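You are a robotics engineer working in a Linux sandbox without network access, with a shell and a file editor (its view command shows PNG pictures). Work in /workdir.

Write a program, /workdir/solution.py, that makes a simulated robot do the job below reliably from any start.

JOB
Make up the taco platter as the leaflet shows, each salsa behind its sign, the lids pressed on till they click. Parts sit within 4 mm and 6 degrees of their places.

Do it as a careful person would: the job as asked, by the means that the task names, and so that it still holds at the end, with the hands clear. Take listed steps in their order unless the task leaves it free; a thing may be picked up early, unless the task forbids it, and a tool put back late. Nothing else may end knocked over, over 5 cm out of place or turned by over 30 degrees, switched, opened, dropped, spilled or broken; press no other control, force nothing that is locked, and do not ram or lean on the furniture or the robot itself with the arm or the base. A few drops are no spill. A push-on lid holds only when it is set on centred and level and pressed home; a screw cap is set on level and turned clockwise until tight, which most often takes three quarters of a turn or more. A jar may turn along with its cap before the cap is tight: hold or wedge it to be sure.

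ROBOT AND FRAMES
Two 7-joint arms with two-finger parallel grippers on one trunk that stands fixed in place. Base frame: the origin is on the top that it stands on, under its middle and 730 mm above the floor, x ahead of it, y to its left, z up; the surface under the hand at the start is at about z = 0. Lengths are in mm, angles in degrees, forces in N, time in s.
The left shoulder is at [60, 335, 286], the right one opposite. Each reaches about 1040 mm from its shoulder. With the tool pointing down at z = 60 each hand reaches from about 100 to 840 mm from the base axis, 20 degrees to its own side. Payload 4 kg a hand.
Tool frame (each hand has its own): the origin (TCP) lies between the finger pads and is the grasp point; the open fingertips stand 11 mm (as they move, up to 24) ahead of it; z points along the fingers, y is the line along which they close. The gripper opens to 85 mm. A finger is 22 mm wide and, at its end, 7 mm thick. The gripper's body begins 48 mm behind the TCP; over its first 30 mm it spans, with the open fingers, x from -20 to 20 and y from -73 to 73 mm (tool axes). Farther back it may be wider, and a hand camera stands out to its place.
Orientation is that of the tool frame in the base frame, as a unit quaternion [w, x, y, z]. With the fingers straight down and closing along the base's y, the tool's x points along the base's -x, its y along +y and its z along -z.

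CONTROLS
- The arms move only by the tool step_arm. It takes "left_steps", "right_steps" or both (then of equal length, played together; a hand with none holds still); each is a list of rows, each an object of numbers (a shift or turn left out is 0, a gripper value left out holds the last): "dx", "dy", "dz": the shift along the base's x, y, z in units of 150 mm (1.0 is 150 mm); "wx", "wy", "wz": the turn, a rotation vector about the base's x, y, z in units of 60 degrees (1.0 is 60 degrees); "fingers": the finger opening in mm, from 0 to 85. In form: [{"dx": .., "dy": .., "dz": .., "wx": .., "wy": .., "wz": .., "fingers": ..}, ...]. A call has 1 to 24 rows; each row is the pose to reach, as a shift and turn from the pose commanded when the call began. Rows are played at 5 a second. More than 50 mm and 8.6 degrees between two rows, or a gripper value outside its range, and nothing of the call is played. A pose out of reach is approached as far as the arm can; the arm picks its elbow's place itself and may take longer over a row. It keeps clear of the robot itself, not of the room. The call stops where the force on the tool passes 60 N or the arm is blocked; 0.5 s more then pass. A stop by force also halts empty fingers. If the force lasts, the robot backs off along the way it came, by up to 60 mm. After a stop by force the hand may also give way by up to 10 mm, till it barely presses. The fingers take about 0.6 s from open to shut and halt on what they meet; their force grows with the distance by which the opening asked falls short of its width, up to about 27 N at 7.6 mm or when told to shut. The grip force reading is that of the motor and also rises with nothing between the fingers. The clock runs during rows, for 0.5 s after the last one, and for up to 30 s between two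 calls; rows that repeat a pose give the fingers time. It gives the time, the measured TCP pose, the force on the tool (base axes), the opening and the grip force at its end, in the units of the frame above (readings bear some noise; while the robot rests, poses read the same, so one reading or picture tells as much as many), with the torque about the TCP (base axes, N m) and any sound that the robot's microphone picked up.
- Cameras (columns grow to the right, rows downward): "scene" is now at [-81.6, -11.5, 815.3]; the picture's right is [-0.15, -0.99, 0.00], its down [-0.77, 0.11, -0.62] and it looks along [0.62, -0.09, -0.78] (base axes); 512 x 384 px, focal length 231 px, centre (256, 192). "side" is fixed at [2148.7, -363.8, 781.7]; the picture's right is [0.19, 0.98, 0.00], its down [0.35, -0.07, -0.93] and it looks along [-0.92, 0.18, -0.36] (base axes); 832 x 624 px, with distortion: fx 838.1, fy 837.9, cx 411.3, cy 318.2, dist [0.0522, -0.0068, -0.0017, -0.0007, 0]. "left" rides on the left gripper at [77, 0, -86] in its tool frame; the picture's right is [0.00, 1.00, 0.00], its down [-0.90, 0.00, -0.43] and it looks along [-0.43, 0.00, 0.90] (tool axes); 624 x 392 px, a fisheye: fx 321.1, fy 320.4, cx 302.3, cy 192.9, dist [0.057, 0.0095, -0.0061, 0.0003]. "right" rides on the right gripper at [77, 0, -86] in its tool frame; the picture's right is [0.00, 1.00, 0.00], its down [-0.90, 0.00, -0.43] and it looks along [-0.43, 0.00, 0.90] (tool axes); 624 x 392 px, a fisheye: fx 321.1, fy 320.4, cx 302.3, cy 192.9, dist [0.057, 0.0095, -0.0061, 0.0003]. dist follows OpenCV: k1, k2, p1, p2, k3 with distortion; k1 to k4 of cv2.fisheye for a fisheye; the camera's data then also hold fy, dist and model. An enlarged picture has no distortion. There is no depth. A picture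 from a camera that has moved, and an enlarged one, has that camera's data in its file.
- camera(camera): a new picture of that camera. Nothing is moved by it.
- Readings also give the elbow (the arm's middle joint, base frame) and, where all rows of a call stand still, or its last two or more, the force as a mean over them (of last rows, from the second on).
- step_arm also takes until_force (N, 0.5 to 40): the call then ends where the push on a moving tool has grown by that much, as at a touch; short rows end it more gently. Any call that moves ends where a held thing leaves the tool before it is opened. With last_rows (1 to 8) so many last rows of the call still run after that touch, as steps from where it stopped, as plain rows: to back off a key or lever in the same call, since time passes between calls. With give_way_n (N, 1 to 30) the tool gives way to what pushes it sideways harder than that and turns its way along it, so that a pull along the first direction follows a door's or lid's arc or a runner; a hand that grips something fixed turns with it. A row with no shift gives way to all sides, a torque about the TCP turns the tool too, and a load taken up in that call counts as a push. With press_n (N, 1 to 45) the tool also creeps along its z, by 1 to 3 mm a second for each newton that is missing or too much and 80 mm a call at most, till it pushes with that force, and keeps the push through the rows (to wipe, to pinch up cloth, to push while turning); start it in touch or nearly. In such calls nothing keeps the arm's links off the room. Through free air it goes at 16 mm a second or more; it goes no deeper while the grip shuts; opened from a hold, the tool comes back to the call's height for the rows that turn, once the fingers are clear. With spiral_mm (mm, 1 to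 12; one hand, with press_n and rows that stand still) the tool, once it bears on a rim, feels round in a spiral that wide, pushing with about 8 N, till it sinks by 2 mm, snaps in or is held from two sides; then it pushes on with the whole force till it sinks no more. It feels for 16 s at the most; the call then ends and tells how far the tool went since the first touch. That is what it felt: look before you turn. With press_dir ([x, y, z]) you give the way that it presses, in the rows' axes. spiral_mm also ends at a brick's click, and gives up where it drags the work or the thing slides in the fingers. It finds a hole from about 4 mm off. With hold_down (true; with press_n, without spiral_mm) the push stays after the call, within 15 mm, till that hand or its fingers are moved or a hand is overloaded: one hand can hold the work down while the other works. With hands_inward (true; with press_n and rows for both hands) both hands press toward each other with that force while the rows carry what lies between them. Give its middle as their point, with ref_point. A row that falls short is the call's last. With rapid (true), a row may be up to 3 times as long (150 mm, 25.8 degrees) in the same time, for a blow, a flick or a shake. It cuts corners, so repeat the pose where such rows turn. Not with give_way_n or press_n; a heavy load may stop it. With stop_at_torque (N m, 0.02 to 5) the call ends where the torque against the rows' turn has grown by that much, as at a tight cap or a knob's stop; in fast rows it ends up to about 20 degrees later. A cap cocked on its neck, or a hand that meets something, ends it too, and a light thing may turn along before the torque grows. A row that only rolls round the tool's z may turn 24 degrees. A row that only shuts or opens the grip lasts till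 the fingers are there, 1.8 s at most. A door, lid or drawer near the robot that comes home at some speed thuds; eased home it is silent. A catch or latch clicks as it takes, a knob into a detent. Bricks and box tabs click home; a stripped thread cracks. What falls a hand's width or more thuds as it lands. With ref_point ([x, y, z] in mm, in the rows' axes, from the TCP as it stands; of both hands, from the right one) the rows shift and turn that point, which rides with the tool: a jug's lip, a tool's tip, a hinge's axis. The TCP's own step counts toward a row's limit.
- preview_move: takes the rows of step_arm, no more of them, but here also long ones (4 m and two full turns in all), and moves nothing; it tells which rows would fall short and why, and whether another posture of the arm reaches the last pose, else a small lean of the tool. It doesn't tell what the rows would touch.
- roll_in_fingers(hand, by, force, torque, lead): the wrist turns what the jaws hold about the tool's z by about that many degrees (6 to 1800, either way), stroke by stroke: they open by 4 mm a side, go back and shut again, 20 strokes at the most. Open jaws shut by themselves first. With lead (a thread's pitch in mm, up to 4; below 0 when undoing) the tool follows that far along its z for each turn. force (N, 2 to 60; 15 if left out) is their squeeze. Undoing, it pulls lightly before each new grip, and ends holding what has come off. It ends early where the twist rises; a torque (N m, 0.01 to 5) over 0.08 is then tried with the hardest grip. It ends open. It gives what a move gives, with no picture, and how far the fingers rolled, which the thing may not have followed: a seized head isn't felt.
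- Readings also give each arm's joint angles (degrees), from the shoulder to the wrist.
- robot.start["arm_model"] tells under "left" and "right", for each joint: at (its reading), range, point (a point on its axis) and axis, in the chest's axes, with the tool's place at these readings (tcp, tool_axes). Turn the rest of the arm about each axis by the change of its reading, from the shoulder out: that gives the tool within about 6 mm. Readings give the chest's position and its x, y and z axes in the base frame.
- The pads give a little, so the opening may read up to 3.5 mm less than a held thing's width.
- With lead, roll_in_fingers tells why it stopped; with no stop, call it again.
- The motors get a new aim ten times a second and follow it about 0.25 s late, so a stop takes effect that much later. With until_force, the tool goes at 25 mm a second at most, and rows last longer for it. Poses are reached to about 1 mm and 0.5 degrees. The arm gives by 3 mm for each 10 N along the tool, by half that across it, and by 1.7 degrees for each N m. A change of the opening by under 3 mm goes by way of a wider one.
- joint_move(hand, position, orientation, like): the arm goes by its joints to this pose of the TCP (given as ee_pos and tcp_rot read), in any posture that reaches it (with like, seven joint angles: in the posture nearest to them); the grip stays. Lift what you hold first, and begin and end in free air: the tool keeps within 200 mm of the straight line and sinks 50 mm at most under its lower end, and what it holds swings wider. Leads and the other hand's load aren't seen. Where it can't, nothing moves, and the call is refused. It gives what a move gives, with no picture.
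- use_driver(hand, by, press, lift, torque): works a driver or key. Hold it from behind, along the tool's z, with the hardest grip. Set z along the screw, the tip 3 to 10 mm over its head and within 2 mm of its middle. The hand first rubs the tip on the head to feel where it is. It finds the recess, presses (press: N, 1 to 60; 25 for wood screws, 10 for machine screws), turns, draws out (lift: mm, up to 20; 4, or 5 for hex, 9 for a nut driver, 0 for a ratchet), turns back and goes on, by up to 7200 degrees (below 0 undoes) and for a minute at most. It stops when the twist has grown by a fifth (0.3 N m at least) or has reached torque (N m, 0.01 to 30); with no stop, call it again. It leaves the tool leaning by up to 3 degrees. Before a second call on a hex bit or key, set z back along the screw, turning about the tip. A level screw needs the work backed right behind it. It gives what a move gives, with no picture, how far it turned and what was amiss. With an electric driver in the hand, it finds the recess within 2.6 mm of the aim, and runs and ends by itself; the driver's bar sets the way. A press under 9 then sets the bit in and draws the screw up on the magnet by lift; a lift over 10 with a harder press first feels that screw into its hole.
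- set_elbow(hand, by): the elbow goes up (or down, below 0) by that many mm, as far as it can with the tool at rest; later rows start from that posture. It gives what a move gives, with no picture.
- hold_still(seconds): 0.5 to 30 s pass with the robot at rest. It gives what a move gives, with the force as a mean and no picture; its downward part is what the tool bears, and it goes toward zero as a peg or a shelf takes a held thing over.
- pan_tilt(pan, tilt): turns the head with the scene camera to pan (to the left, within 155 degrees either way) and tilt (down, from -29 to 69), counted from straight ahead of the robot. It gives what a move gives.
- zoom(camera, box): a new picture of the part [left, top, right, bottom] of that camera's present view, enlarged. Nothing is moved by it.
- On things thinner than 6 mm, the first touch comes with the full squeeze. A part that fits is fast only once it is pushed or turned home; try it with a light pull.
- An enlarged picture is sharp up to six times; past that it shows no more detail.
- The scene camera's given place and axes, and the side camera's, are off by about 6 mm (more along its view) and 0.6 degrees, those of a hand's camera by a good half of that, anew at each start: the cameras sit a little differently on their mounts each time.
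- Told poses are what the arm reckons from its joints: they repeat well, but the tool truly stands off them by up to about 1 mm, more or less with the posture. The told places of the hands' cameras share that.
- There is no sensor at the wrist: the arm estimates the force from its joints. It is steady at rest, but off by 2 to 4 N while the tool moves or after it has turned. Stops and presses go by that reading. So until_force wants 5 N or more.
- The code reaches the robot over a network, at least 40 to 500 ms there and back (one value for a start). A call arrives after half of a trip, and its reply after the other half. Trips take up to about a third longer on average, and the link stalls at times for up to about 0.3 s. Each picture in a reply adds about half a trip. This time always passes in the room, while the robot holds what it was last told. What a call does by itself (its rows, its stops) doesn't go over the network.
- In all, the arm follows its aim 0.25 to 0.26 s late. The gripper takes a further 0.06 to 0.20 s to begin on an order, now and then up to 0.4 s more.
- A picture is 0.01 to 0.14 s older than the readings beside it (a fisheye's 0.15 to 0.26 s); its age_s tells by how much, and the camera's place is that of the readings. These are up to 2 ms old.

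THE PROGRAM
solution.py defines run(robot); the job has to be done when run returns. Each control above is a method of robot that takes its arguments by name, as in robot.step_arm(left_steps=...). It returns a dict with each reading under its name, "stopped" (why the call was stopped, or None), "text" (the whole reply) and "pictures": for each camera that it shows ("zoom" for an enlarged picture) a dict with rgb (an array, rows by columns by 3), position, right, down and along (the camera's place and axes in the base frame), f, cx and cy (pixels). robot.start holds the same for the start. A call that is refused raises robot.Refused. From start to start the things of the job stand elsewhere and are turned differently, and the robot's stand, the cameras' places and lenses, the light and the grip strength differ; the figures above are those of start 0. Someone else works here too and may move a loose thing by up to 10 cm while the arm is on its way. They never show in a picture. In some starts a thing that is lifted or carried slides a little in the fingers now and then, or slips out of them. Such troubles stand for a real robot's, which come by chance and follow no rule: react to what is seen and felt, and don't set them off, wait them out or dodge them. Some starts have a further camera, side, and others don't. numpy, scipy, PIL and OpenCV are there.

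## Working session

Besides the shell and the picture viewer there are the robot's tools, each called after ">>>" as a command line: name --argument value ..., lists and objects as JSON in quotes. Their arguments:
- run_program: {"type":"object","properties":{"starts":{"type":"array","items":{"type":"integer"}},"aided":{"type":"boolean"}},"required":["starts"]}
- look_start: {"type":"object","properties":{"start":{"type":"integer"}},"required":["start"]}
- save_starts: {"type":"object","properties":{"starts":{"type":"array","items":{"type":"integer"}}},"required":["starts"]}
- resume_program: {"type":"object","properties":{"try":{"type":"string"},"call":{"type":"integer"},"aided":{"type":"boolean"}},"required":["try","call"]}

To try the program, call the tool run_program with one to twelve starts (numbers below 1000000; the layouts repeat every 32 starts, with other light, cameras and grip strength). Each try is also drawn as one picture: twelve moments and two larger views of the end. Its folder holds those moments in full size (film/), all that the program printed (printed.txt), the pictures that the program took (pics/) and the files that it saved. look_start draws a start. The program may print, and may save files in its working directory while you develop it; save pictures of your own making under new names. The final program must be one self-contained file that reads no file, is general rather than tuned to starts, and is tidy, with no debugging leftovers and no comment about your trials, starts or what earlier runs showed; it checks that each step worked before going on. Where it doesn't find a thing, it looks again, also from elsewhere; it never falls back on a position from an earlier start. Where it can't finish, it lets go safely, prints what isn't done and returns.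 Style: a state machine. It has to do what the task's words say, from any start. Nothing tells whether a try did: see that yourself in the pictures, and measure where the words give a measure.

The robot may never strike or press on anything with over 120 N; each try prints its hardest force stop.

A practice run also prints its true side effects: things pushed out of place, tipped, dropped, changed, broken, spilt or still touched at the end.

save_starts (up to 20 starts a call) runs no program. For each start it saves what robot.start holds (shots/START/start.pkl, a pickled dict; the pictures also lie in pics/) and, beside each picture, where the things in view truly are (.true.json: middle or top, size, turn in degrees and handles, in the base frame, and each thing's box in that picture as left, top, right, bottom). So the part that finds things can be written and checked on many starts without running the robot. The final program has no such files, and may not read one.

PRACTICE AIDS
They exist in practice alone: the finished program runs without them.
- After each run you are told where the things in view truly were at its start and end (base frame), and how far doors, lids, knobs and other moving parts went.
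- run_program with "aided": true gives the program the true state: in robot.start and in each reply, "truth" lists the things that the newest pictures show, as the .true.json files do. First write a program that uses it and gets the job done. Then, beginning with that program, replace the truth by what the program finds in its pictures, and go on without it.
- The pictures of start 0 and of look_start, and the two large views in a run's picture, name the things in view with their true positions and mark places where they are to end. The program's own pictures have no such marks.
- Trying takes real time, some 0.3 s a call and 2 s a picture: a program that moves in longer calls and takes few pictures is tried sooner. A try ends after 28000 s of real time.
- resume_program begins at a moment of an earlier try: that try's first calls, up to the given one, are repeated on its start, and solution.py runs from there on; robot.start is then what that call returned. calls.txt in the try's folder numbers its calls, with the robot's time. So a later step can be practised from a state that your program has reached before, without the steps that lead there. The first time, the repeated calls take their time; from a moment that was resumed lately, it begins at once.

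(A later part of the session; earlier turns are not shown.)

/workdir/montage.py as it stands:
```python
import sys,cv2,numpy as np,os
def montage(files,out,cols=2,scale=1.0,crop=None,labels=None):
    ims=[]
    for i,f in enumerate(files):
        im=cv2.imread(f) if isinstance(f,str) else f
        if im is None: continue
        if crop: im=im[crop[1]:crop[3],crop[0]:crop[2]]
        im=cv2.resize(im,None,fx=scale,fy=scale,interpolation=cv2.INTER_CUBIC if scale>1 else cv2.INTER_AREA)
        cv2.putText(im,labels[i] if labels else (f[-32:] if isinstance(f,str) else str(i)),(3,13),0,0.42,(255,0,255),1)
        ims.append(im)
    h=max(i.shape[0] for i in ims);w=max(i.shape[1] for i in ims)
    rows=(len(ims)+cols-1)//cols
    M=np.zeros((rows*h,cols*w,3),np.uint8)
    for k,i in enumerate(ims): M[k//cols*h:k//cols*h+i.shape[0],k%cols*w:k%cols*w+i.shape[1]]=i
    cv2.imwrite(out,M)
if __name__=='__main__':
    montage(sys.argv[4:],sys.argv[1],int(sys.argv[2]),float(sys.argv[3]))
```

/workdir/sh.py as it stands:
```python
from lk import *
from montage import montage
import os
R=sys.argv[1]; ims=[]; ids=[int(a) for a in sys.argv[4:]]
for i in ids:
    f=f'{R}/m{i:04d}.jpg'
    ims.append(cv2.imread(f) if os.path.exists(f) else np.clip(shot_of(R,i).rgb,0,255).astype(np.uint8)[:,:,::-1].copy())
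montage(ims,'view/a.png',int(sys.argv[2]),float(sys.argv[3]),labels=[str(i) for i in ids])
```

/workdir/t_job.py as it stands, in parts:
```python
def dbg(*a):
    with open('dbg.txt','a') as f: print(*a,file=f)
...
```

>>> run_program --starts '[64,71,72,73,74,75]' --aided true

```text
start 64: the program ran to its end; ended at 967 s after 524 calls; force stops 0; side effects: none; picture: runs/032_start64/film.png
truly, at the start (base frame, mm): serving board middle [629.0, -89.0, 28.0], turned 90.0 degrees; steel taco rack middle [450.0, -477.0, 28.0], turned -98.0 degrees; black salsa rail middle [444.0, -90.0, 19.0], turned 90.0 degrees; beef taco middle [671.0, -488.0, 38.0], turned 90.0 degrees; beef taco middle [671.0, -408.0, 38.0], turned 90.0 degrees; beef taco middle [670.0, -328.0, 38.0], turned 90.0 degrees; lime half middle [546.0, -395.0, 24.0], turned 8.0 degrees; lime half middle [598.0, -565.0, 15.0], turned 141.0 degrees; red salsa cup middle [624.0, 216.0, 33.0], turned -53.0 degrees; red salsa sign middle [612.0, 326.0, 34.0], turned 90.0 degrees; green salsa cup middle [735.0, 142.0, 33.0], turned 144.0 degrees; green salsa sign middle [462.0, 326.0, 34.0], turned 90.0 degrees; orange salsa cup middle [550.0, 402.0, 21.0], turned -17.0 degrees; orange salsa sign middle [687.0, 327.0, 34.0], turned 90.0 degrees; white salsa cup middle [673.0, 404.0, 21.0], turned 32.0 degrees; white salsa sign middle [537.0, 326.0, 34.0], turned 90.0 degrees
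truly, at the end (base frame, mm): serving board middle [629.0, -89.0, 28.0], turned 90.0 degrees; steel taco rack middle [582.0, -130.0, 44.0], turned -90.0 degrees; black salsa rail middle [681.0, -88.0, 35.0], turned 90.0 degrees; beef taco middle [582.0, -197.0, 57.0], turned 90.0 degrees; beef taco middle [582.0, -130.0, 57.0], turned 90.0 degrees; beef taco middle [581.0, -64.0, 57.0], turned 90.0 degrees; lime half middle [611.0, 39.0, 40.0], turned 38.0 degrees; lime half middle [549.0, 39.0, 40.0], turned 19.0 degrees; red salsa cup middle [683.0, -198.0, 49.0], turned -84.0 degrees; red salsa sign middle [727.0, -199.0, 50.0], turned 90.0 degrees; green salsa cup middle [683.0, -126.0, 49.0], turned 130.0 degrees; green salsa sign middle [729.0, -125.0, 50.0], turned -89.0 degrees; orange salsa cup middle [682.0, -51.0, 49.0], turned -78.0 degrees; orange salsa sign middle [729.0, -51.0, 50.0], turned 90.0 degrees; white salsa cup middle [681.0, 23.0, 49.0], turned 47.0 degrees; white salsa sign middle [728.0, 23.0, 50.0], turned 90.0 degrees
The green sign is off its place and is set anew.
The orange sign is off its place and is set anew.
The white sign is off its place and is set anew.
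The platter is made up.
t 967 calls 524 cpu 75 real 1614 MB 345

start 71: the program ran to its end; ended at 816 s after 548 calls; force stops 0; side effects: none; picture: runs/032_start71/film.png
truly, at the start (base frame, mm): serving board middle [615.0, -75.0, 28.0], turned 90.0 degrees; steel taco rack middle [360.0, -429.0, 25.0], turned -92.0 degrees; black salsa rail middle [430.0, -75.0, 19.0], turned 90.0 degrees; beef taco middle [665.0, -559.0, 34.0], turned -152.0 degrees; beef taco middle [655.0, -395.0, 38.0], turned 90.0 degrees; beef taco middle [655.0, -315.0, 38.0], turned 90.0 degrees; lime half middle [541.0, -531.0, 24.0], turned 116.0 degrees; lime half middle [468.0, -405.0, 24.0], turned 111.0 degrees; red salsa cup middle [394.0, 327.0, 33.0], turned 176.0 degrees; red salsa sign middle [600.0, 340.0, 34.0], turned 90.0 degrees; green salsa cup middle [725.0, 142.0, 33.0], turned 178.0 degrees; green salsa sign middle [450.0, 340.0, 34.0], turned 90.0 degrees; orange salsa cup middle [340.0, 225.0, 21.0], turned 25.0 degrees; orange salsa sign middle [675.0, 340.0, 34.0], turned 90.0 degrees; white salsa cup middle [641.0, 231.0, 33.0], turned 13.0 degrees; white salsa sign middle [525.0, 340.0, 34.0], turned 90.0 degrees
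truly, at the end (base frame, mm): serving board middle [615.0, -75.0, 28.0], turned 90.0 degrees; steel taco rack middle [567.0, -117.0, 44.0], turned -90.0 degrees; black salsa rail middle [668.0, -75.0, 35.0], turned 90.0 degrees; beef taco middle [566.0, -185.0, 57.0], turned 91.0 degrees; beef taco middle [567.0, -116.0, 57.0], turned 91.0 degrees; beef taco middle [566.0, -50.0, 57.0], turned 90.0 degrees; lime half middle [535.0, 53.0, 40.0], turned 176.0 degrees; lime half middle [597.0, 54.0, 40.0], turned 155.0 degrees; red salsa cup middle [668.0, -185.0, 49.0], turned 56.0 degrees; red salsa sign middle [715.0, -185.0, 50.0], turned 90.0 degrees; green salsa cup middle [668.0, -113.0, 49.0], turned 162.0 degrees; green salsa sign middle [715.0, -112.0, 50.0], turned -90.0 degrees; orange salsa cup middle [667.0, -38.0, 49.0], turned 136.0 degrees; orange salsa sign middle [715.0, -38.0, 50.0], turned 90.0 degrees; white salsa cup middle [667.0, 37.0, 49.0], turned -2.0 degrees; white salsa sign middle [714.0, 36.0, 50.0], turned 90.0 degrees
The red sign is off its place and is set anew.
The green sign is off its place and is set anew.
The orange sign is off its place and is set anew.
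The platter is made up.
t 816 calls 548 cpu 73 real 1476 MB 345

start 72: the program ran to its end; ended at 771 s after 422 calls; force stops 0; side effects: tp mango on the floor; picture: runs/032_start72/film.png
truly, at the start (base frame, mm): serving board middle [565.0, -25.0, 28.0], turned 90.0 degrees; steel taco rack middle [356.0, -441.0, 28.0], turned -66.0 degrees; black salsa rail middle [380.0, -25.0, 19.0], turned 90.0 degrees; beef taco middle [605.0, -425.0, 38.0], turned 90.0 degrees; beef taco middle [605.0, -345.0, 38.0], turned 90.0 degrees; beef taco middle [605.0, -265.0, 38.0], turned 90.0 degrees; lime half middle [487.0, -361.0, 24.0], turned 7.0 degrees; lime half middle [598.0, -517.0, 12.0], turned 160.0 degrees; red salsa cup middle [508.0, 483.0, 21.0], turned -126.0 degrees; red salsa sign middle [550.0, 390.0, 34.0], turned 90.0 degrees; green salsa cup middle [682.0, 389.0, 33.0], turned 88.0 degrees; green salsa sign middle [400.0, 390.0, 34.0], turned 90.0 degrees; orange salsa cup middle [361.0, 467.0, 21.0], turned 106.0 degrees; orange salsa sign middle [625.0, 390.0, 34.0], turned 90.0 degrees; white salsa cup middle [622.0, 203.0, 33.0], turned 13.0 degrees; white salsa sign middle [475.0, 390.0, 34.0], turned 90.0 degrees
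truly, at the end (base frame, mm): serving board middle [565.0, -25.0, 28.0], turned 90.0 degrees; steel taco rack middle [517.0, -67.0, 44.0], turned -90.0 degrees; black salsa rail middle [617.0, -25.0, 35.0], turned 90.0 degrees; beef taco middle [518.0, -131.0, 57.0], turned 90.0 degrees; beef taco middle [517.0, -67.0, 57.0], turned 90.0 degrees; beef taco middle [517.0, -1.0, 57.0], turned 90.0 degrees; lime half middle [547.0, 103.0, 40.0], turned 52.0 degrees; lime half middle [485.0, 102.0, 40.0], turned 130.0 degrees; red salsa cup middle [618.0, -137.0, 49.0], turned 99.0 degrees; red salsa sign middle [550.0, 390.0, 34.0], turned 90.0 degrees; green salsa cup middle [617.0, -63.0, 49.0], turned 58.0 degrees; green salsa sign middle [400.0, 390.0, 34.0], turned 90.0 degrees; orange salsa cup middle [448.0, 164.0, -709.0], turned -12.0 degrees; orange salsa sign middle [625.0, 390.0, 34.0], turned 90.0 degrees; white salsa cup middle [622.0, 203.0, 33.0], turned 13.0 degrees; white salsa sign middle [475.0, 390.0, 34.0], turned 90.0 degrees
orange cup @ 253: Setback in TAKE: the left arm was stopped (stopped in row 9 (left hand): the held thing left the tool; the commanded pose is now the measured one).
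orange cup @ 275: Setback in SEARCH: the orange cup is not in sight.
orange cup @ 293: Setback in SEARCH: the orange cup is not in sight.
orange cup @ 311: Setback in SEARCH: the orange cup is not in sight.
orange cup @ 329: Setback in SEARCH: the orange cup is not in sight.
orange cup @ 347: Setback in SEARCH: the orange cup is not in sight.
orange cup @ 365: Setback in SEARCH: the orange cup is not in sight.
orange cup @ 383: Setback in SEARCH: the orange cup is not in sight.
orange cup @ 402: Setback in SEARCH: the orange cup is not in sight.
orange cup @ 420: Setback in SEARCH: the orange cup is not in sight.
Not done: orange cup, white cup, lid of the red cup, lid of the green cup, lid of the orange cup, lid of the white cup, red sign, green sign, orange sign, white sign.
t 770 calls 422 cpu 70 real 1267 MB 345

start 73: the program ran to its end; ended at 1070 s after 566 calls; force stops 0; side effects: none; picture: runs/032_start73/film.png
truly, at the start (base frame, mm): serving board middle [615.0, -25.0, 28.0], turned 90.0 degrees; steel taco rack middle [344.0, -376.0, 25.0], turned 125.0 degrees; black salsa rail middle [430.0, -25.0, 19.0], turned 90.0 degrees; beef taco middle [655.0, -425.0, 38.0], turned 90.0 degrees; beef taco middle [655.0, -345.0, 38.0], turned 90.0 degrees; beef taco middle [655.0, -265.0, 38.0], turned 90.0 degrees; lime half middle [528.0, -444.0, 24.0], turned 3.0 degrees; lime half middle [544.0, -254.0, 24.0], turned -156.0 degrees; red salsa cup middle [605.0, 210.0, 33.0], turned 90.0 degrees; red salsa sign middle [600.0, 390.0, 34.0], turned 90.0 degrees; green salsa cup middle [690.0, 210.0, 33.0], turned 90.0 degrees; green salsa sign middle [450.0, 390.0, 34.0], turned 90.0 degrees; orange salsa cup middle [528.0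, 464.0, 21.0], turned 159.0 degrees; orange salsa sign middle [675.0, 390.0, 34.0], turned 90.0 degrees; white salsa cup middle [678.0, 487.0, 21.0], turned 67.0 degrees; white salsa sign middle [525.0, 390.0, 34.0], turned 90.0 degrees
truly, at the end (base frame, mm): serving board middle [615.0, -25.0, 28.0], turned 90.0 degrees; steel taco rack middle [566.0, -68.0, 44.0], turned 90.0 degrees; black salsa rail middle [667.0, -25.0, 35.0], turned 90.0 degrees; beef taco middle [567.0, -134.0, 57.0], turned 90.0 degrees; beef taco middle [567.0, -67.0, 57.0], turned 90.0 degrees; beef taco middle [566.0, -1.0, 57.0], turned 90.0 degrees; lime half middle [534.0, 102.0, 40.0], turned 63.0 degrees; lime half middle [597.0, 103.0, 40.0], turned -126.0 degrees; red salsa cup middle [668.0, -137.0, 49.0], turned 60.0 degrees; red salsa sign middle [715.0, -136.0, 50.0], turned 90.0 degrees; green salsa cup middle [668.0, -63.0, 49.0], turned 75.0 degrees; green salsa sign middle [714.0, -62.0, 50.0], turned -90.0 degrees; orange salsa cup middle [667.0, 13.0, 49.0], turned 174.0 degrees; orange salsa sign middle [715.0, 12.0, 50.0], turned 90.0 degrees; white salsa cup middle [667.0, 88.0, 49.0], turned 4.0 degrees; white salsa sign middle [715.0, 86.0, 50.0], turned 90.0 degrees
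rail @ 91: Setback in PUT: the right arm was stopped (stopped in row 7 (right hand): the held thing left the tool; the commanded pose is now the measured one).
rail @ 124: Setback in TAKE: the rail is not in the grip.
The taco is off its place and is set anew.
The red sign is off its place and is set anew.
The platter is made up.
t 1070 calls 566 cpu 85 real 1770 MB 349

start 74: the program ran to its end; ended at 833 s after 493 calls; force stops 0; side effects: none; picture: runs/032_start74/film.png
truly, at the start (base frame, mm): serving board middle [565.0, -75.0, 28.0], turned 90.0 degrees; steel taco rack middle [333.0, -430.0, 28.0], turned -122.0 degrees; black salsa rail middle [380.0, -75.0, 19.0], turned 90.0 degrees; beef taco middle [605.0, -475.0, 38.0], turned 90.0 degrees; beef taco middle [605.0, -395.0, 38.0], turned 90.0 degrees; beef taco middle [605.0, -315.0, 38.0], turned 90.0 degrees; lime half middle [487.0, -553.0, 14.0], turned -15.0 degrees; lime half middle [484.0, -297.0, 24.0], turned -24.0 degrees; red salsa cup middle [293.0, 182.0, 21.0], turned -110.0 degrees; red salsa sign middle [550.0, 340.0, 34.0], turned 90.0 degrees; green salsa cup middle [678.0, 199.0, 33.0], turned 129.0 degrees; green salsa sign middle [400.0, 340.0, 34.0], turned 90.0 degrees; orange salsa cup middle [451.0, 438.0, 21.0], turned -179.0 degrees; orange salsa sign middle [625.0, 340.0, 34.0], turned 90.0 degrees; white salsa cup middle [681.0, 421.0, 21.0], turned -105.0 degrees; white salsa sign middle [475.0, 340.0, 34.0], turned 90.0 degrees
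truly, at the end (base frame, mm): serving board middle [565.0, -75.0, 28.0], turned 90.0 degrees; steel taco rack middle [517.0, -116.0, 44.0], turned -90.0 degrees; black salsa rail middle [618.0, -75.0, 35.0], turned 90.0 degrees; beef taco middle [517.0, -183.0, 57.0], turned 90.0 degrees; beef taco middle [516.0, -117.0, 57.0], turned 90.0 degrees; beef taco middle [516.0, -51.0, 57.0], turned 90.0 degrees; lime half middle [486.0, 53.0, 40.0], turned -44.0 degrees; lime half middle [547.0, 53.0, 40.0], turned 21.0 degrees; red salsa cup middle [619.0, -186.0, 49.0], turned 175.0 degrees; red salsa sign middle [665.0, -186.0, 50.0], turned 90.0 degrees; green salsa cup middle [619.0, -113.0, 49.0], turned 99.0 degrees; green salsa sign middle [665.0, -112.0, 50.0], turned -90.0 degrees; orange salsa cup middle [618.0, -39.0, 49.0], turned -29.0 degrees; orange salsa sign middle [665.0, -37.0, 50.0], turned 90.0 degrees; white salsa cup middle [616.0, 36.0, 49.0], turned -90.0 degrees; white salsa sign middle [665.0, 36.0, 50.0], turned 90.0 degrees
lid of the red cup @ 292: Setback in TAKE: the fingers met something at the lid.
The green sign is off its place and is set anew.
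The platter is made up.
t 833 calls 493 cpu 76 real 1416 MB 361

start 75: the program ran to its end; ended at 707 s after 447 calls; force stops 0; side effects: none; picture: runs/032_start75/film.png
truly, at the start (base frame, mm): serving board middle [565.0, -25.0, 28.0], turned 90.0 degrees; steel taco rack middle [287.0, -375.0, 25.0], turned 142.0 degrees; black salsa rail middle [380.0, -25.0, 19.0], turned 90.0 degrees; beef taco middle [605.0, -425.0, 38.0], turned 90.0 degrees; beef taco middle [605.0, -345.0, 38.0], turned 90.0 degrees; beef taco middle [605.0, -265.0, 38.0], turned 90.0 degrees; lime half middle [526.0, -501.0, 15.0], turned 170.0 degrees; lime half middle [488.0, -298.0, 24.0], turned -78.0 degrees; red salsa cup middle [555.0, 210.0, 33.0], turned 90.0 degrees; red salsa sign middle [550.0, 390.0, 34.0], turned 90.0 degrees; green salsa cup middle [640.0, 210.0, 33.0], turned 90.0 degrees; green salsa sign middle [400.0, 390.0, 34.0], turned 90.0 degrees; orange salsa cup middle [635.0, 298.0, 33.0], turned 92.0 degrees; orange salsa sign middle [625.0, 390.0, 34.0], turned 90.0 degrees; white salsa cup middle [681.0, 459.0, 21.0], turned 163.0 degrees; white salsa sign middle [475.0, 390.0, 34.0], turned 90.0 degrees
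truly, at the end (base frame, mm): serving board middle [565.0, -25.0, 28.0], turned 90.0 degrees; steel taco rack middle [516.0, -67.0, 44.0], turned 90.0 degrees; black salsa rail middle [617.0, -24.0, 35.0], turned 90.0 degrees; beef taco middle [517.0, -134.0, 57.0], turned 90.0 degrees; beef taco middle [517.0, -68.0, 57.0], turned 90.0 degrees; beef taco middle [516.0, -1.0, 57.0], turned 90.0 degrees; lime half middle [484.0, 104.0, 40.0], turned 49.0 degrees; lime half middle [546.0, 103.0, 40.0], turned -33.0 degrees; red salsa cup middle [618.0, -137.0, 49.0], turned 60.0 degrees; red salsa sign middle [665.0, -136.0, 50.0], turned 90.0 degrees; green salsa cup middle [618.0, -61.0, 49.0], turned 75.0 degrees; green salsa sign middle [665.0, -62.0, 50.0], turned -90.0 degrees; orange salsa cup middle [618.0, 14.0, 49.0], turned 62.0 degrees; orange salsa sign middle [665.0, 12.0, 50.0], turned 90.0 degrees; white salsa cup middle [616.0, 88.0, 49.0], turned 118.0 degrees; white salsa sign middle [665.0, 86.0, 50.0], turned 90.0 degrees
The platter is made up.
t 707 calls 447 cpu 70 real 1256 MB 345
```

```bash
cd /workdir; grep -n -A16 "CHOOSE.*orange cup" runs/032_start72/dbg.txt | head -40 | cut -c1-200; awk '$1>=243 && $1<=260' runs/032_start72/log.txt | cut -c1-330; grep -h "left the tool\|not in the grip" runs/0*/dbg.txt | cut -c1-120 | sort | uniq -c
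```

```text
162:CHOOSE @ 243 t 422 orange cup cpu 0.3
163-APPROACH @ 243 t 422
164-  measure 245 orange cup [-2.7 -0.   0.  -0.   0.1 -0. ] merit 0.53 | orange salsa cup d=[ 0.2  0.8 -0.1] tilt 0.1/0
165-  measure 248 orange cup [ 0.4 -0.5  0.1 -0.  -0.   0. ] merit 0.51 | orange salsa cup d=[ 0.5  0.2 -0. ] tilt 0.1/0
166-TAKE @ 248 t 431
167-  grip left lean -0.0 cost 0.4 315 330 9.0 9.0 orange cup
168-  call 253 stopped in row 9 (left hand): the held thing left the tool; the commanded pose is now the measured one None
169-  width 44.4 0.0
170-  SETBACK the left arm was stopped (stopped in row 9 (left hand): the held thing left the tool; the commanded pose is now the measured one)
171-RECOVER @ 253 t 441
172-  call 255 None thud, thud
173-SEARCH @ 255 t 444
174-  SETBACK the orange cup is not in sight
175-  board [566.1 -25.9  28. ] ['red', 'green', 'orange', 'white'] [array([-0.2, -1.9,  4.6]), array([-1. , -1.7,  7.1])] [ 0.83 -0.41  0.  ]
176-RECOVER @ 275 t 480
177:CHOOSE @ 277 t 485 orange cup cpu 0.0
178-SEARCH @ 277 t 485
179-  SETBACK the orange cup is not in sight
180-  board [566.1 -25.9  28. ] ['red', 'green', 'orange', 'white'] [array([-0.2, -1.9,  4.6]), array([-1. , -1.7,  7.1])] [ 0.83 -0.41  0.  ]
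181-RECOVER @ 293 t 521
182:CHOOSE @ 295 t 529 orange cup cpu 0.0
183-SEARCH @ 295 t 529
184-  SETBACK the orange cup is not in sight
185-  board [566.1 -25.9  28. ] ['red', 'green', 'orange', 'white'] [array([-0.2, -1.9,  4.6]), array([-1. , -1.7,  7.1])] [ 0.83 -0.41  0.  ]
186-RECOVER @ 311 t 552
187:CHOOSE @ 313 t 557 orange cup cpu 0.0
188-SEARCH @ 313 t 557
189-  SETBACK the orange cup is not in sight
190-  board [566.1 -25.9  28. ] ['red', 'green', 'orange', 'white'] [array([-0.2, -1.9,  4.6]), array([-1. , -1.7,  7.1])] [ 0.83 -0.41  0.  ]
191-RECOVER @ 329 t 586
192:CHOOSE @ 331 t 592 orange cup cpu 0.0
193-SEARCH @ 331 t 592
194-  SETBACK the orange cup is not in sight
195-  board [566.1 -25.9  28. ] ['red', 'green', 'orange', 'white'] [array([-0.2, -1.9,  4.6]), array([-1. , -1.7,  7.1])] [ 0.83 -0.41  0.  ]
196-RECOVER @ 347 t 628
197:CHOOSE @ 349 t 635 orange cup cpu 0.0
198-SEARCH @ 349 t 635
199-  SETBACK the orange cup is not in sight
200-  board [566.1 -25.9  28. ] ['red', 'green', 'orange', 'white'] [array([-0.2, -1.9,  4.6]), array([-1. , -1.7,  7.1])] [ 0.83 -0.41  0.  ]
201-RECOVER @ 365 t 658
244 426.4 step_arm l 16 {} [362.2, 478.4, 145.6] F [-0.8, -0.6, -0.2] w 85.3 0.1 elb [174. 362. 690.] j [-13.  16.   2. 124.  18.  39.  87.] None []
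246 428.1 step_arm l 1 {} [362.5, 478.3, 145.7] F [-1.4, -0.4, -0.6] w 72.4 0.1 elb [174. 362. 690.] j [-13.  16.   2. 124.  18.  39.  87.] None []
247 430.7 step_arm l 9 {} [361.5, 467.9, 119.8] F [-0.1, 0.7, -0.1] w 72.4 0.0 elb [192. 387. 681.] j [-21.  20.   5. 123.  -3.  37.  73.] None []
249 432.4 step_arm l 2 {} [361.7, 467.9, 119.9] F [-0.3, 0.7, -0.1] w 72.4 0.0 elb [192. 387. 681.] j [-21.  20.   5. 123.  -3.  37.  73.] None []
250 436.5 step_arm l 17 {'until_force': 7.0} [362.0, 467.0, 43.9] F [-0.6, -1.3, 0.8] w 72.4 0.0 elb [259. 418. 646.] j [-22.  31.   3. 128.  -4.  22.  74.] None []
252 438.2 step_arm l 1 {} [362.2, 467.1, 44.3] F [-0.9, -1.4, 3.5] w 52.8 24.4 elb [258. 418. 646.] j [-22.  31.   3. 128.  -4.  22.  74.] None []
253 441.1 step_arm l 9 {} [362.1, 466.7, 141.0] F [0.6, -0.4, -1.8] w 44.4 0.0 elb [174. 380. 688.] j [-21.  17.   4. 122.  -2.  41.  72.] stopped in row 9 (left hand): the held thing left the tool; the commanded pose is now the measured one []
254 442.2 step_arm l 1 {} [362.1, 466.6, 140.9] F [0.7, -0.5, -1.9] w 72.4 0.1 elb [174. 380. 688.] j [-21.  17.   4. 122.  -2.  41.  72.] None []
255 444.0 step_arm l 5 {} [362.4, 466.6, 160.0] F [0.4, -0.2, -0.6] w 72.4 0.0 elb [160. 375. 692.] j [-21.  15.   4. 120.  -1.  45.  71.] None ['heard: thud, thud']
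256 445.6 step_arm l 4 {} [373.0, 454.8, 242.4] F [-0.3, 0.0, -0.2] w 85.3 0.1 elb [115. 355. 702.] j [-19.   8.   3. 110.  -0.  61.  68.] None []
258 448.7 step_arm l 10 {} [377.4, 471.0, 242.8] F [-0.3, -0.6, -0.3] w 85.3 0.0 elb [126. 353. 701.] j [-15.   9.  11. 109.  -2.  62.  12.] None []
260 452.3 step_arm l 6 {} [470.5, 371.0, 335.2] F [0.1, 1.0, 0.1] w 85.3 0.0 elb [161. 341. 694.] j [-3. 14.  3. 85. -1. 81.  7.] None []
      1   SETBACK the left arm was stopped (stopped in row 8 (left hand): the held thing left the tool; the commanded pose is no
      2   SETBACK the left arm was stopped (stopped in row 9 (left hand): the held thing left the tool; the commanded pose is no
      1   SETBACK the lid is not in the grip
      1   SETBACK the rail is not in the grip
      1   SETBACK the right arm was stopped (stopped in row 7 (right hand): the held thing left the tool; the commanded pose is 
      3   SETBACK the right arm was stopped (stopped in row 8 (right hand): the held thing left the tool; the commanded pose is 
      1   call 106 stopped in row 8 (right hand): the held thing left the tool; the commanded pose is now the measured one None
      1   call 170 stopped in row 8 (right hand): the held thing left the tool; the commanded pose is now the measured one None
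      1   call 253 stopped in row 8 (left hand): the held thing left the tool; the commanded pose is now the measured one None
      1   call 253 stopped in row 9 (left hand): the held thing left the tool; the commanded pose is now the measured one None
      1   call 436 stopped in row 9 (left hand): the held thing left the tool; the commanded pose is now the measured one None
      1   call 69 stopped in row 8 (right hand): the held thing left the tool; the commanded pose is now the measured one None
      1   call 91 stopped in row 7 (right hand): the held thing left the tool; the commanded pose is now the measured one thud
```

```bash
cd /workdir && ls runs/032_start72/pics/*.look | tr '\n' ' ' | sed 's#runs/032_start72/pics/##g' | cut -c1-1200; ls runs/032_start72/film
```

```text
010.look 012.look 014.look 017.look 020.look 022.look 024.look 026.look 028.look 030.look 032.look 035.look 038.look 041.look 043.look 046.look 049.look 052.look 056.look 058.look 064.look 066.look 069.look 075.look 079.look 084.look 089.look 093.look 098.look 100.look 103.look 106.look 110.look 112.look 117.look 119.look 122.look 128.look 132.look 136.look 144.look 146.look 149.look 152.look 156.look 158.look 162.look 164.look 167.look 170.look 174.look 176.look 182.look 184.look 187.look 190.look 194.look 197.look 201.look 204.look 207.look 210.look 214.look 216.look 221.look 224.look 227.look 232.look 236.look 238.look 243.look 245.look 248.look 251.look 257.look 259.look 262.look 264.look 267.look 270.look 273.look 275.look 280.look 282.look 285.look 288.look 291.look 293.look 298.look 300.look 303.look 306.look 309.look 311.look 316.look 318.look 321.look 324.look 327.look 329.look 334.look 336.look 339.look 342.look 345.look 347.look 352.look 354.look 357.look 360.look 363.look 365.look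 370.look 372.look 375.look 378.look 381.look 383.look 388.look 390.look 393.look 397.look 400.look 402.look 407.look 409.look 412.look 415.look 418.look 420.look 
00_0s.png
01_26s.png
02_70s.png
03_118s.png
04_147s.png
05_184s.png
06_254s.png
07_317s.png
08_394s.png
09_493s.png
10_679s.png
11_771s.png
```

```bash
cd /workdir && python sh.py runs/032_start72 3 0.85 245 248 251 257 259 262
```

```text
(no output)
```

View /workdir/view/a.png

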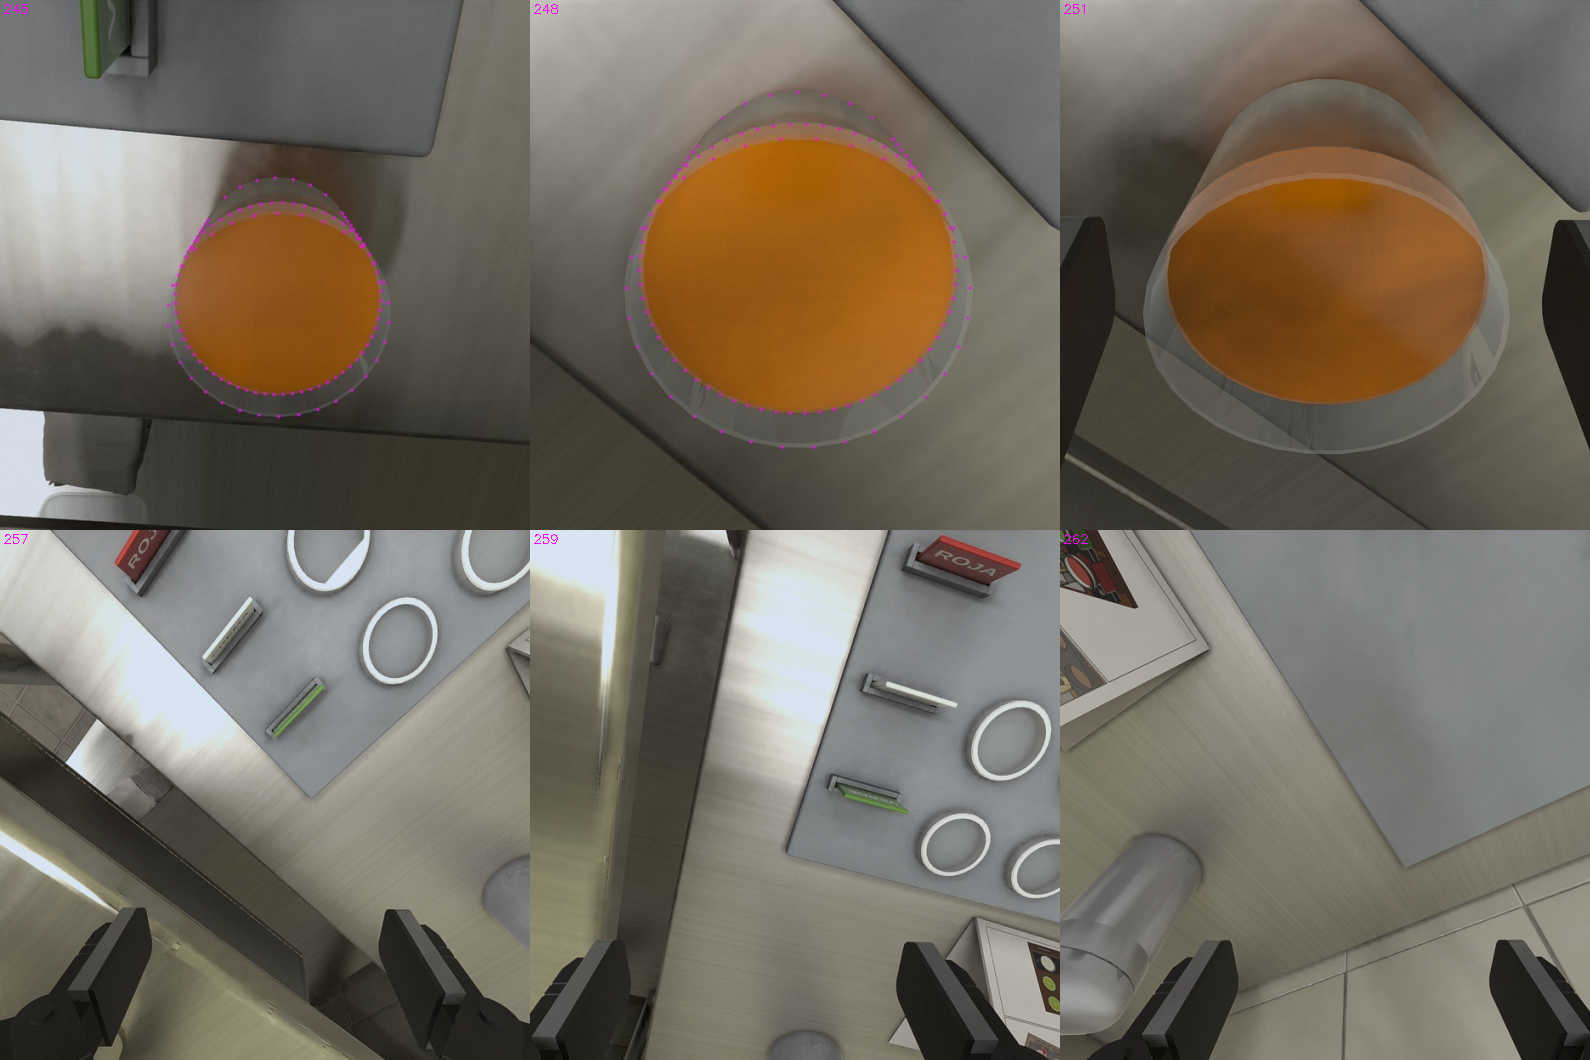

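```bash
cd /workdir && cat > st1.py <<'E'
import glob,re,sys
rows=[]
for f in sorted(sum([glob.glob(p+'/dbg.txt') for p in sys.argv[1:]],[])):
    L=open(f).read().splitlines()
    for i,l in enumerate(L):
        if l.startswith('RELEASE') and i+1<len(L) and 'sign [' in L[i+1]:
            g=[x for x in L[:i] if x.startswith('  grip') or x.startswith('  catch')][-1].split()
            s=[x for x in L[:i] if x.startswith('  seated')][-1]
            ld=[x for x in L[:i] if x.startswith('  load')][-1]
            m=L[i+1]
            v=[float(x) for x in m.split('[')[1].split(']')[0].split()]
            print(f[5:16],L[i].split()[2],g[1][0],g[3],'spin',g[7],'seated',s.split('seated')[1].split(']')[0]+']','F',s.split(']')[1]+']','ry %.1f'%v[4],'true',m.split('/')[-1],'| ld',ld.split('d=')[-1])
E
python st1.py runs/029_* runs/03*; grep -n -B10 -A12 "met something" runs/032_start74/dbg.txt | cut -c1-200; awk '$1>=286 && $1<=294' runs/032_start74/log.txt | cut -c1-300
```

```text
029_start48 398 l 21.0 spin 0.0 seated  [ 0.5 -0.2 -0.6] F  [-1.2  0.2  0.3] ry -7.5 true 9 | ld [ 0.5 -0.1 -1.2] tilt 0.2/0
029_start48 421 r -0.0 spin 0.0 seated  [-0.6  0.1 -0.6] F  [0.1 1.5 1.2] ry -4.4 true 5 | ld [ 0.   0.2 -0.7] tilt 0.2/1
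029_start48 443 r -0.0 spin 0.0 seated  [-0.2  0.5 -0.8] F  [-0.3 -0.9 -0.6] ry 0.9 true 0 | ld [-0.   0.2 -0.9] tilt 0.1/1
029_start48 465 l -11.0 spin 180.0 seated  [ 0.9  0.1 -0.8] F  [ 1.9 -0.9 -0.1] ry 7.2 true 9 | ld [ 2.  -0.1 -1.4] tilt 0.1/2
029_start48 487 r 11.0 spin 0.0 seated  [ 0.1  0.  -0.9] F  [-1.  -1.4  2.6] ry 1.0 true 0 | ld [-0.9 -0.2 -1.2] tilt 0.4/1
029_start48 507 l 5.0 spin 0.0 seated  [ 0.2  0.4 -0.2] F  [ 0.7 -0.7  0.9] ry 0.7 true 0 | ld [ 0.  -0.4 -1.3] tilt 0.2/0
029_start48 526 l -0.0 spin 0.0 seated  [ 0.3 -0.1  0.1] F  [ 0.4 -0.5  0.9] ry 0.8 true 0 | ld [-0.2  0.3 -0.8] tilt 0.4/0
029_start60 385 l 37.0 spin 0.0 seated  [ 0.2 -0.6 -0.2] F  [0.  0.6 0.2] ry -7.6 true 9 | ld [1.1 2.  0.1] tilt 0.2/0
029_start60 409 r 21.0 spin 0.0 seated  [ 0.3 -0.  -1.2] F  [-0.4  2.   1.7] ry 0.9 true 0 | ld [ 1.6  2.6 -1.1] tilt 0.0/0
029_start60 429 l 37.0 spin 0.0 seated  [ 0.1 -0.3  0.4] F  [0.4 0.  1.8] ry -7.8 true 9 | ld [ 1.6  0.9 -0.6] tilt 0.1/0
029_start60 449 r 26.0 spin 0.0 seated  [-0.3  0.3 -1.1] F  [-1.1 -0.4  0.1] ry 0.4 true 0 | ld [ 1.7  2.4 -0.6] tilt 0.3/1
029_start60 470 l 37.0 spin 0.0 seated  [-0.2 -0.5  0.2] F  [1.  0.  2.7] ry 3.2 true 4 | ld [0.9 1.1 0.3] tilt 0.2/0
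029_start60 494 l 32.0 spin 0.0 seated  [-0.1  0.1  0.3] F  [-1.4 -1.5  2.2] ry 0.3 true 0 | ld [0.9 1.  0.2] tilt 0.1/0
029_start67 375 l 37.0 spin 0.0 seated  [ 0.4 -0.3 -0.3] F  [-1.  -0.9  0.9] ry 0.7 true 0 | ld [0.2 0.3 0.1] tilt 0.1/0
029_start67 395 r 32.0 spin 0.0 seated  [ 0.3 -0.1 -0.4] F  [-0.6  0.1  1.3] ry 0.5 true 0 | ld [ 0.6  0.8 -0.2] tilt 0.3/0
029_start67 415 l 37.0 spin 0.0 seated  [ 0.3 -0.8  0.2] F  [-1.  -0.3  1.2] ry 0.8 true 0 | ld [ 0.3  0.9 -0. ] tilt 0.0/0
029_start67 439 l 37.0 spin 0.0 seated  [ 0.4 -0.6  0.1] F  [ 0.1 -0.5  1.3] ry -2.8 true 3 | ld [ 0.3  0.4 -0.4] tilt 0.2/0
029_start67 460 l 32.0 spin 0.0 seated  [ 0.2 -0.3 -0.3] F  [ 1.1 -0.6  1.2] ry 0.3 true 0 | ld [ 0.2  0.8 -0. ] tilt 0.2/0
029_start76 439 l 26.0 spin 0.0 seated  [ 0.2 -0.4 -0.1] F  [-1.1  1.   1.1] ry 0.8 true 0 | ld [ 0.   0.3 -0.2] tilt 0.2/0
029_start76 460 l 16.0 spin 0.0 seated  [-0.2 -0.3 -0.7] F  [-1.1  1.8  1.1] ry 0.8 true 0 | ld [-0.2  0.4 -0.3] tilt 0.1/0
029_start76 482 l 11.0 spin 0.0 seated  [ 0.2 -0.5 -0.4] F  [ 0.5  0.  -1.2] ry 1.0 true 0 | ld [ 0.3  0.3 -1. ] tilt 0.1/0
029_start76 506 l 5.0 spin 0.0 seated  [-0.2  0.6 -0.6] F  [0.1 0.1 0.4] ry 0.7 true 0 | ld [ 0.1  0.1 -1.1] tilt 0.1/0
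030_start55 483 l 26.0 spin 0.0 seated  [ 0.3  0.3 -0.4] F  [1.6 0.4 2. ] ry 0.7 true 0 | ld [ 0.3 -0.4  0.1] tilt 0.0/0
030_start55 502 r 21.0 spin 0.0 seated  [ 0.  -0.4 -1.5] F  [-0.5 -0.3  1.4] ry 1.0 true 0 | ld [ 0.5  0.1 -0.5] tilt 0.4/1
030_start55 530 l -37.0 spin 180.0 seated  [0.7 0.2 0.1] F  [ 1.2 -1.2  3. ] ry 0.0 true 3 | ld [ 0.3  0.1 -0.2] tilt 0.2/0
030_start55 551 l 32.0 spin 0.0 seated  [-0.  -0.7 -0.4] F  [-1.9  0.6  0.1] ry 0.5 true 0 | ld [ 0.1  0.1 -0.6] tilt 0.2/0
030_start55 571 l 26.0 spin 0.0 seated  [ 0.3  0.3 -0.8] F  [0.5 1.5 1.9] ry -1.1 true 2 | ld [-0.3 -0.1 -0.5] tilt 0.2/0
031_start46 401 l 26.0 spin 0.0 seated  [ 0.5 -0.3 -0.1] F  [-0.8  1.2  1.2] ry 0.8 true 0 | ld [0.6 0.4 0. ] tilt 0.3/0
031_start46 424 r 21.0 spin 0.0 seated  [ 0.1  0.1 -0.7] F  [0.2 1.1 0.6] ry 0.6 true 0 | ld [-0.3  0.2 -0.3] tilt 0.1/0
031_start46 445 l -37.0 spin 180.0 seated  [ 0.4 -0.   0.4] F  [0.3 1.3 2.3] ry 2.6 true 2 | ld [ 0.5 -0.1  0.2] tilt 0.1/0
031_start46 465 l 32.0 spin 0.0 seated  [ 0.5 -0.3  0.1] F  [-0.9 -1.2  0.9] ry -0.7 true 1 | ld [0.5 0.  0.2] tilt 0.2/0
031_start46 483 l 26.0 spin 0.0 seated  [-0.3  0.2 -1.2] F  [-0.2 -0.1  0. ] ry 0.5 true 0 | ld [ 0.  -0.5 -0.9] tilt 0.1/0
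032_start64 377 l 37.0 spin 0.0 seated  [ 0.5 -0.9 -0.5] F  [-0.6  0.2  1.6] ry -4.0 true 4 | ld [0.2 0.4 0.1] tilt 0.3/0
032_start64 403 l -32.0 spin 180.0 seated  [ 0.2 -0.3  0.2] F  [ 0.8 -0.6  0.7] ry 0.0 true 9 | ld [ 1.7  0.1 -0.3] tilt 0.2/0
032_start64 429 r 16.0 spin 0.0 seated  [-0.5 -0.2 -1.2] F  [-0.6 -0.7  0.7] ry 0.6 true 0 | ld [-0.   1.  -0.9] tilt 0.1/1
032_start64 448 l 26.0 spin 0.0 seated  [ 0.4 -0.  -0.2] F  [-1.   1.6  2.4] ry -7.5 true 9 | ld [0.1 0.3 0.3] tilt 0.1/0
032_start64 471 r 16.0 spin 0.0 seated  [-0.4 -0.2 -1. ] F  [0.7 0.4 1.5] ry 0.6 true 0 | ld [ 0.2  1.1 -1.4] tilt 0.3/1
032_start64 491 l 16.0 spin 0.0 seated  [ 0.1 -0.8 -0.9] F  [ 1.2 -0.5  1.2] ry -7.1 true 9 | ld [-0.2  0.4 -0.6] tilt 0.2/0
032_start64 513 l 16.0 spin 0.0 seated  [ 0.   0.3 -0.1] F  [-1.3  0.5  0.7] ry 0.6 true 0 | ld [-0.1  1.1 -1. ] tilt 0.2/0
032_start71 397 l 32.0 spin 0.0 seated  [ 0.4 -0.5 -0.5] F  [ 1.6 -1.   1.1] ry -7.2 true 9 | ld [ 0.3 -1.1 -0.1] tilt 0.2/0
032_start71 416 r 5.0 spin 0.0 seated  [-0.   0.2 -0.4] F  [ 0.6 -0.7  2.8] ry 1.1 true 0 | ld [ 0.6 -0.7 -1. ] tilt 0.4/1
032_start71 445 l -26.0 spin 180.0 seated  [ 0.4 -0.6 -0.2] F  [-1.6 -2.6  0.2] ry 8.1 true 9 | ld [ 0.8 -0.1  0.4] tilt 0.3/0
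032_start71 469 r 16.0 spin 0.0 seated  [ 0.4  0.2 -1. ] F  [-0.3 -0.2  0.3] ry 2.0 true 0 | ld [ 0.1 -0.8 -1.4] tilt 0.3/0
032_start71 490 l 21.0 spin 0.0 seated  [-0.  -0.4 -0.6] F  [-0.6 -1.7  1.9] ry -7.0 true 8 | ld [ 0.4 -1.1 -0.7] tilt 0.3/0
032_start71 514 r 16.0 spin 0.0 seated  [-0.5 -0.2 -1. ] F  [-0.1 -0.1  0.9] ry 0.9 true 0 | ld [-0.3 -0.6 -0.7] tilt 0.3/1
032_start71 537 l 11.0 spin 0.0 seated  [ 0.5 -0.3 -0.7] F  [ 1.3 -2.1  1.6] ry 0.9 true 0 | ld [-0.3 -0.7 -0.2] tilt 0.2/0
032_start73 460 l 32.0 spin 0.0 seated  [ 0.1 -0.2 -0.4] F  [-1.7 -1.   0.2] ry -7.7 true 9 | ld [0.9 0.4 0.3] tilt 0.1/0
032_start73 481 r 5.0 spin 0.0 seated  [0.3 0.1 0.1] F  [ 1.6 -0.2 -0.8] ry 0.9 true 0 | ld [-0.3  0.4 -1. ] tilt 0.5/1
032_start73 511 l -21.0 spin 180.0 seated  [ 0.5 -0.2 -0.6] F  [ 0.7 -0.9  0.2] ry -1.2 true 0 | ld [ 1.5  0.1 -0.3] tilt 0.2/1
032_start73 533 l 16.0 spin 0.0 seated  [-0.3  0.4 -0.5] F  [-1.4  1.8  0.1] ry 0.5 true 0 | ld [-0.2  0.1 -0.3] tilt 0.1/0
032_start73 555 l 11.0 spin 0.0 seated  [ 0.4  0.1 -0.3] F  [-0.6  0.2  0.5] ry 2.0 true 2 | ld [ 0.3  0.7 -0.6] tilt 0.1/0
032_start74 395 l 32.0 spin 0.0 seated  [ 0.3 -0.6  0. ] F  [-0.3  0.3  2.2] ry 0.4 true 0 | ld [ 0.9 -1.4  0.8] tilt 0.2/0
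032_start74 417 l -21.0 spin 180.0 seated  [ 1.   0.2 -0.7] F  [ 0.2 -0.8  0.9] ry 8.2 true 9 | ld [ 1.7 -0.3 -0.4] tilt 0.1/1
032_start74 440 r 5.0 spin 0.0 seated  [-0.5 -0.1 -0.6] F  [ 0.  -0.2  0.7] ry 0.3 true 0 | ld [ 0.9  0.6 -0.1] tilt 0.4/1
032_start74 462 l 11.0 spin 0.0 seated  [ 0.2  0.3 -0.2] F  [-1.2 -1.4  1. ] ry 0.8 true 0 | ld [ 1.1 -0.4 -1. ] tilt 0.1/0
032_start74 482 l 5.0 spin 0.0 seated  [-0.   0.  -0.5] F  [-0.2  0.6  1.3] ry 0.8 true 0 | ld [ 1.4  0.1 -0.5] tilt 0.2/0
032_start75 371 l 26.0 spin 0.0 seated  [0.3 0.1 0.1] F  [-0.5  0.7 -1.3] ry -0.6 true 2 | ld [-0.3 -1.1  0.2] tilt 0.3/0
032_start75 397 l -11.0 spin 180.0 seated  [ 0.5 -0.3 -0.4] F  [-0.7 -1.6  2.5] ry 3.4 true 4 | ld [ 0.4 -0.9 -0.2] tilt 0.2/1
032_start75 418 l 5.0 spin 0.0 seated  [ 0.1  0.  -0.3] F  [-0.7  2.4  1.2] ry 1.1 true 0 | ld [ 0.3 -0.9 -0.7] tilt 0.1/0
032_start75 436 l -0.0 spin 0.0 seated  [ 0.7 -0.2 -0.1] F  [ 1.5 -0.1 -0.1] ry 1.2 true 0 | ld [-0.2 -0.7 -0.2] tilt 0.1/0
186-  seated [-0.2 -0.3  2.6] [ 0.2 -1.6  0. ] [-0.2 -0.3  2.6]  True
187-RELEASE @ 280 t 474
188-  measure 283 white cup [-1.5  0.4  0.7  0.1  0.1 -0. ] merit 0.57 | white salsa cup d=[ 1.2 -0.3  0. ] tilt 0.2/0
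189-CHOOSE @ 283 t 477 lid of the red cup cpu 1.2
190-APPROACH @ 283 t 477
191-  measure 286 lid [-0.5  0.1  0.3  0.   0.   0. ] merit 0.38 
192-  measure 289 lid [-0.4  0.2  0.2 -0.   0.  -0. ] merit 0.43 
193-TAKE @ 289 t 489
194-  grip right lean 5.0 cost 2.9 60 90 9.0 9.0 lid of the red cup
195-  width 76.8 1.3
196:  SETBACK the fingers met something at the lid
197-RECOVER @ 292 t 497
198-SEARCH @ 293 t 499
199-  board [566.  -75.8  28. ] ['red', 'green', 'orange', 'white'] [array([-2.2,  2.4,  3.1]), array([ 0.9,  0.1, -5.1])] [ 0.87 -0.33  0.  ]
200-    lid [378. 159.  18.] 0 
201-    lid [378. 247.  18.] 0 
202-    lid [466. 247.  18.] 0 
203-    lid [514. 143.  18.] 0 
204-CHOOSE @ 298 t 509 lid of the red cup cpu 1.2
205-APPROACH @ 298 t 509
206-  measure 301 lid [-1.1  0.9  0.4  0.   0.   0. ] merit 0.44 
207-  measure 304 lid [ 0.4 -0.   0.  -0.  -0.   0. ] merit 0.44 
208-TAKE @ 304 t 522
287 488.1 step_arm r 1 {} [442.2, 119.9, 131.2] F [-0.4, 0.9, 0.0] w 76.3 0.0 elb [ 285. -142.  588.] j [ 41.  44. -15.  76.  12.  56.   3.] None []
288 489.4 step_arm r 3 {} [464.5, 159.6, 120.8] F [0.2, 0.6, 1.4] w 76.3 0.1 elb [ 300. -111.  553.] j [ 43.  51. -14.  64.  12.  61.   3.] None []
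290 491.1 step_arm r 2 {} [463.5, 159.4, 120.9] F [0.2, 0.6, 1.8] w 76.3 0.2 elb [ 300. -112.  554.] j [ 43.  51. -14.  64.  12.  61.   3.] None []
291 495.6 step_arm r 19 {'until_force': 7.0} [466.0, 159.6, 38.2] F [-0.7, -0.1, 5.0] w 77.3 2.7 elb [317. -91. 518.] j [ 44.  57. -13.  68.  13.  52.   1.] None []
292 496.6 step_arm r 2 {} [465.8, 159.9, 38.5] F [-0.8, 0.7, 2.3] w 76.8 1.3 elb [315. -89. 518.] j [ 44.  57. -13.  68.  13.  52.   1.] None []
293 499.1 step_arm r 9 {} [464.8, 159.6, 120.3] F [-1.0, 0.3, -1.1] w 76.3 0.0 elb [ 299. -109.  553.] j [ 44.  51. -14.  64.  12.  62.   2.] None []
294 503.1 step_arm r 16 {} [468.3, -371.9, 334.6] F [-1.0, 1.7, -1.3] w 85.2 0.1 elb [ 159. -340.  695.] j [-2. 14.  5. 86. -1. 81.  8.] None []
```

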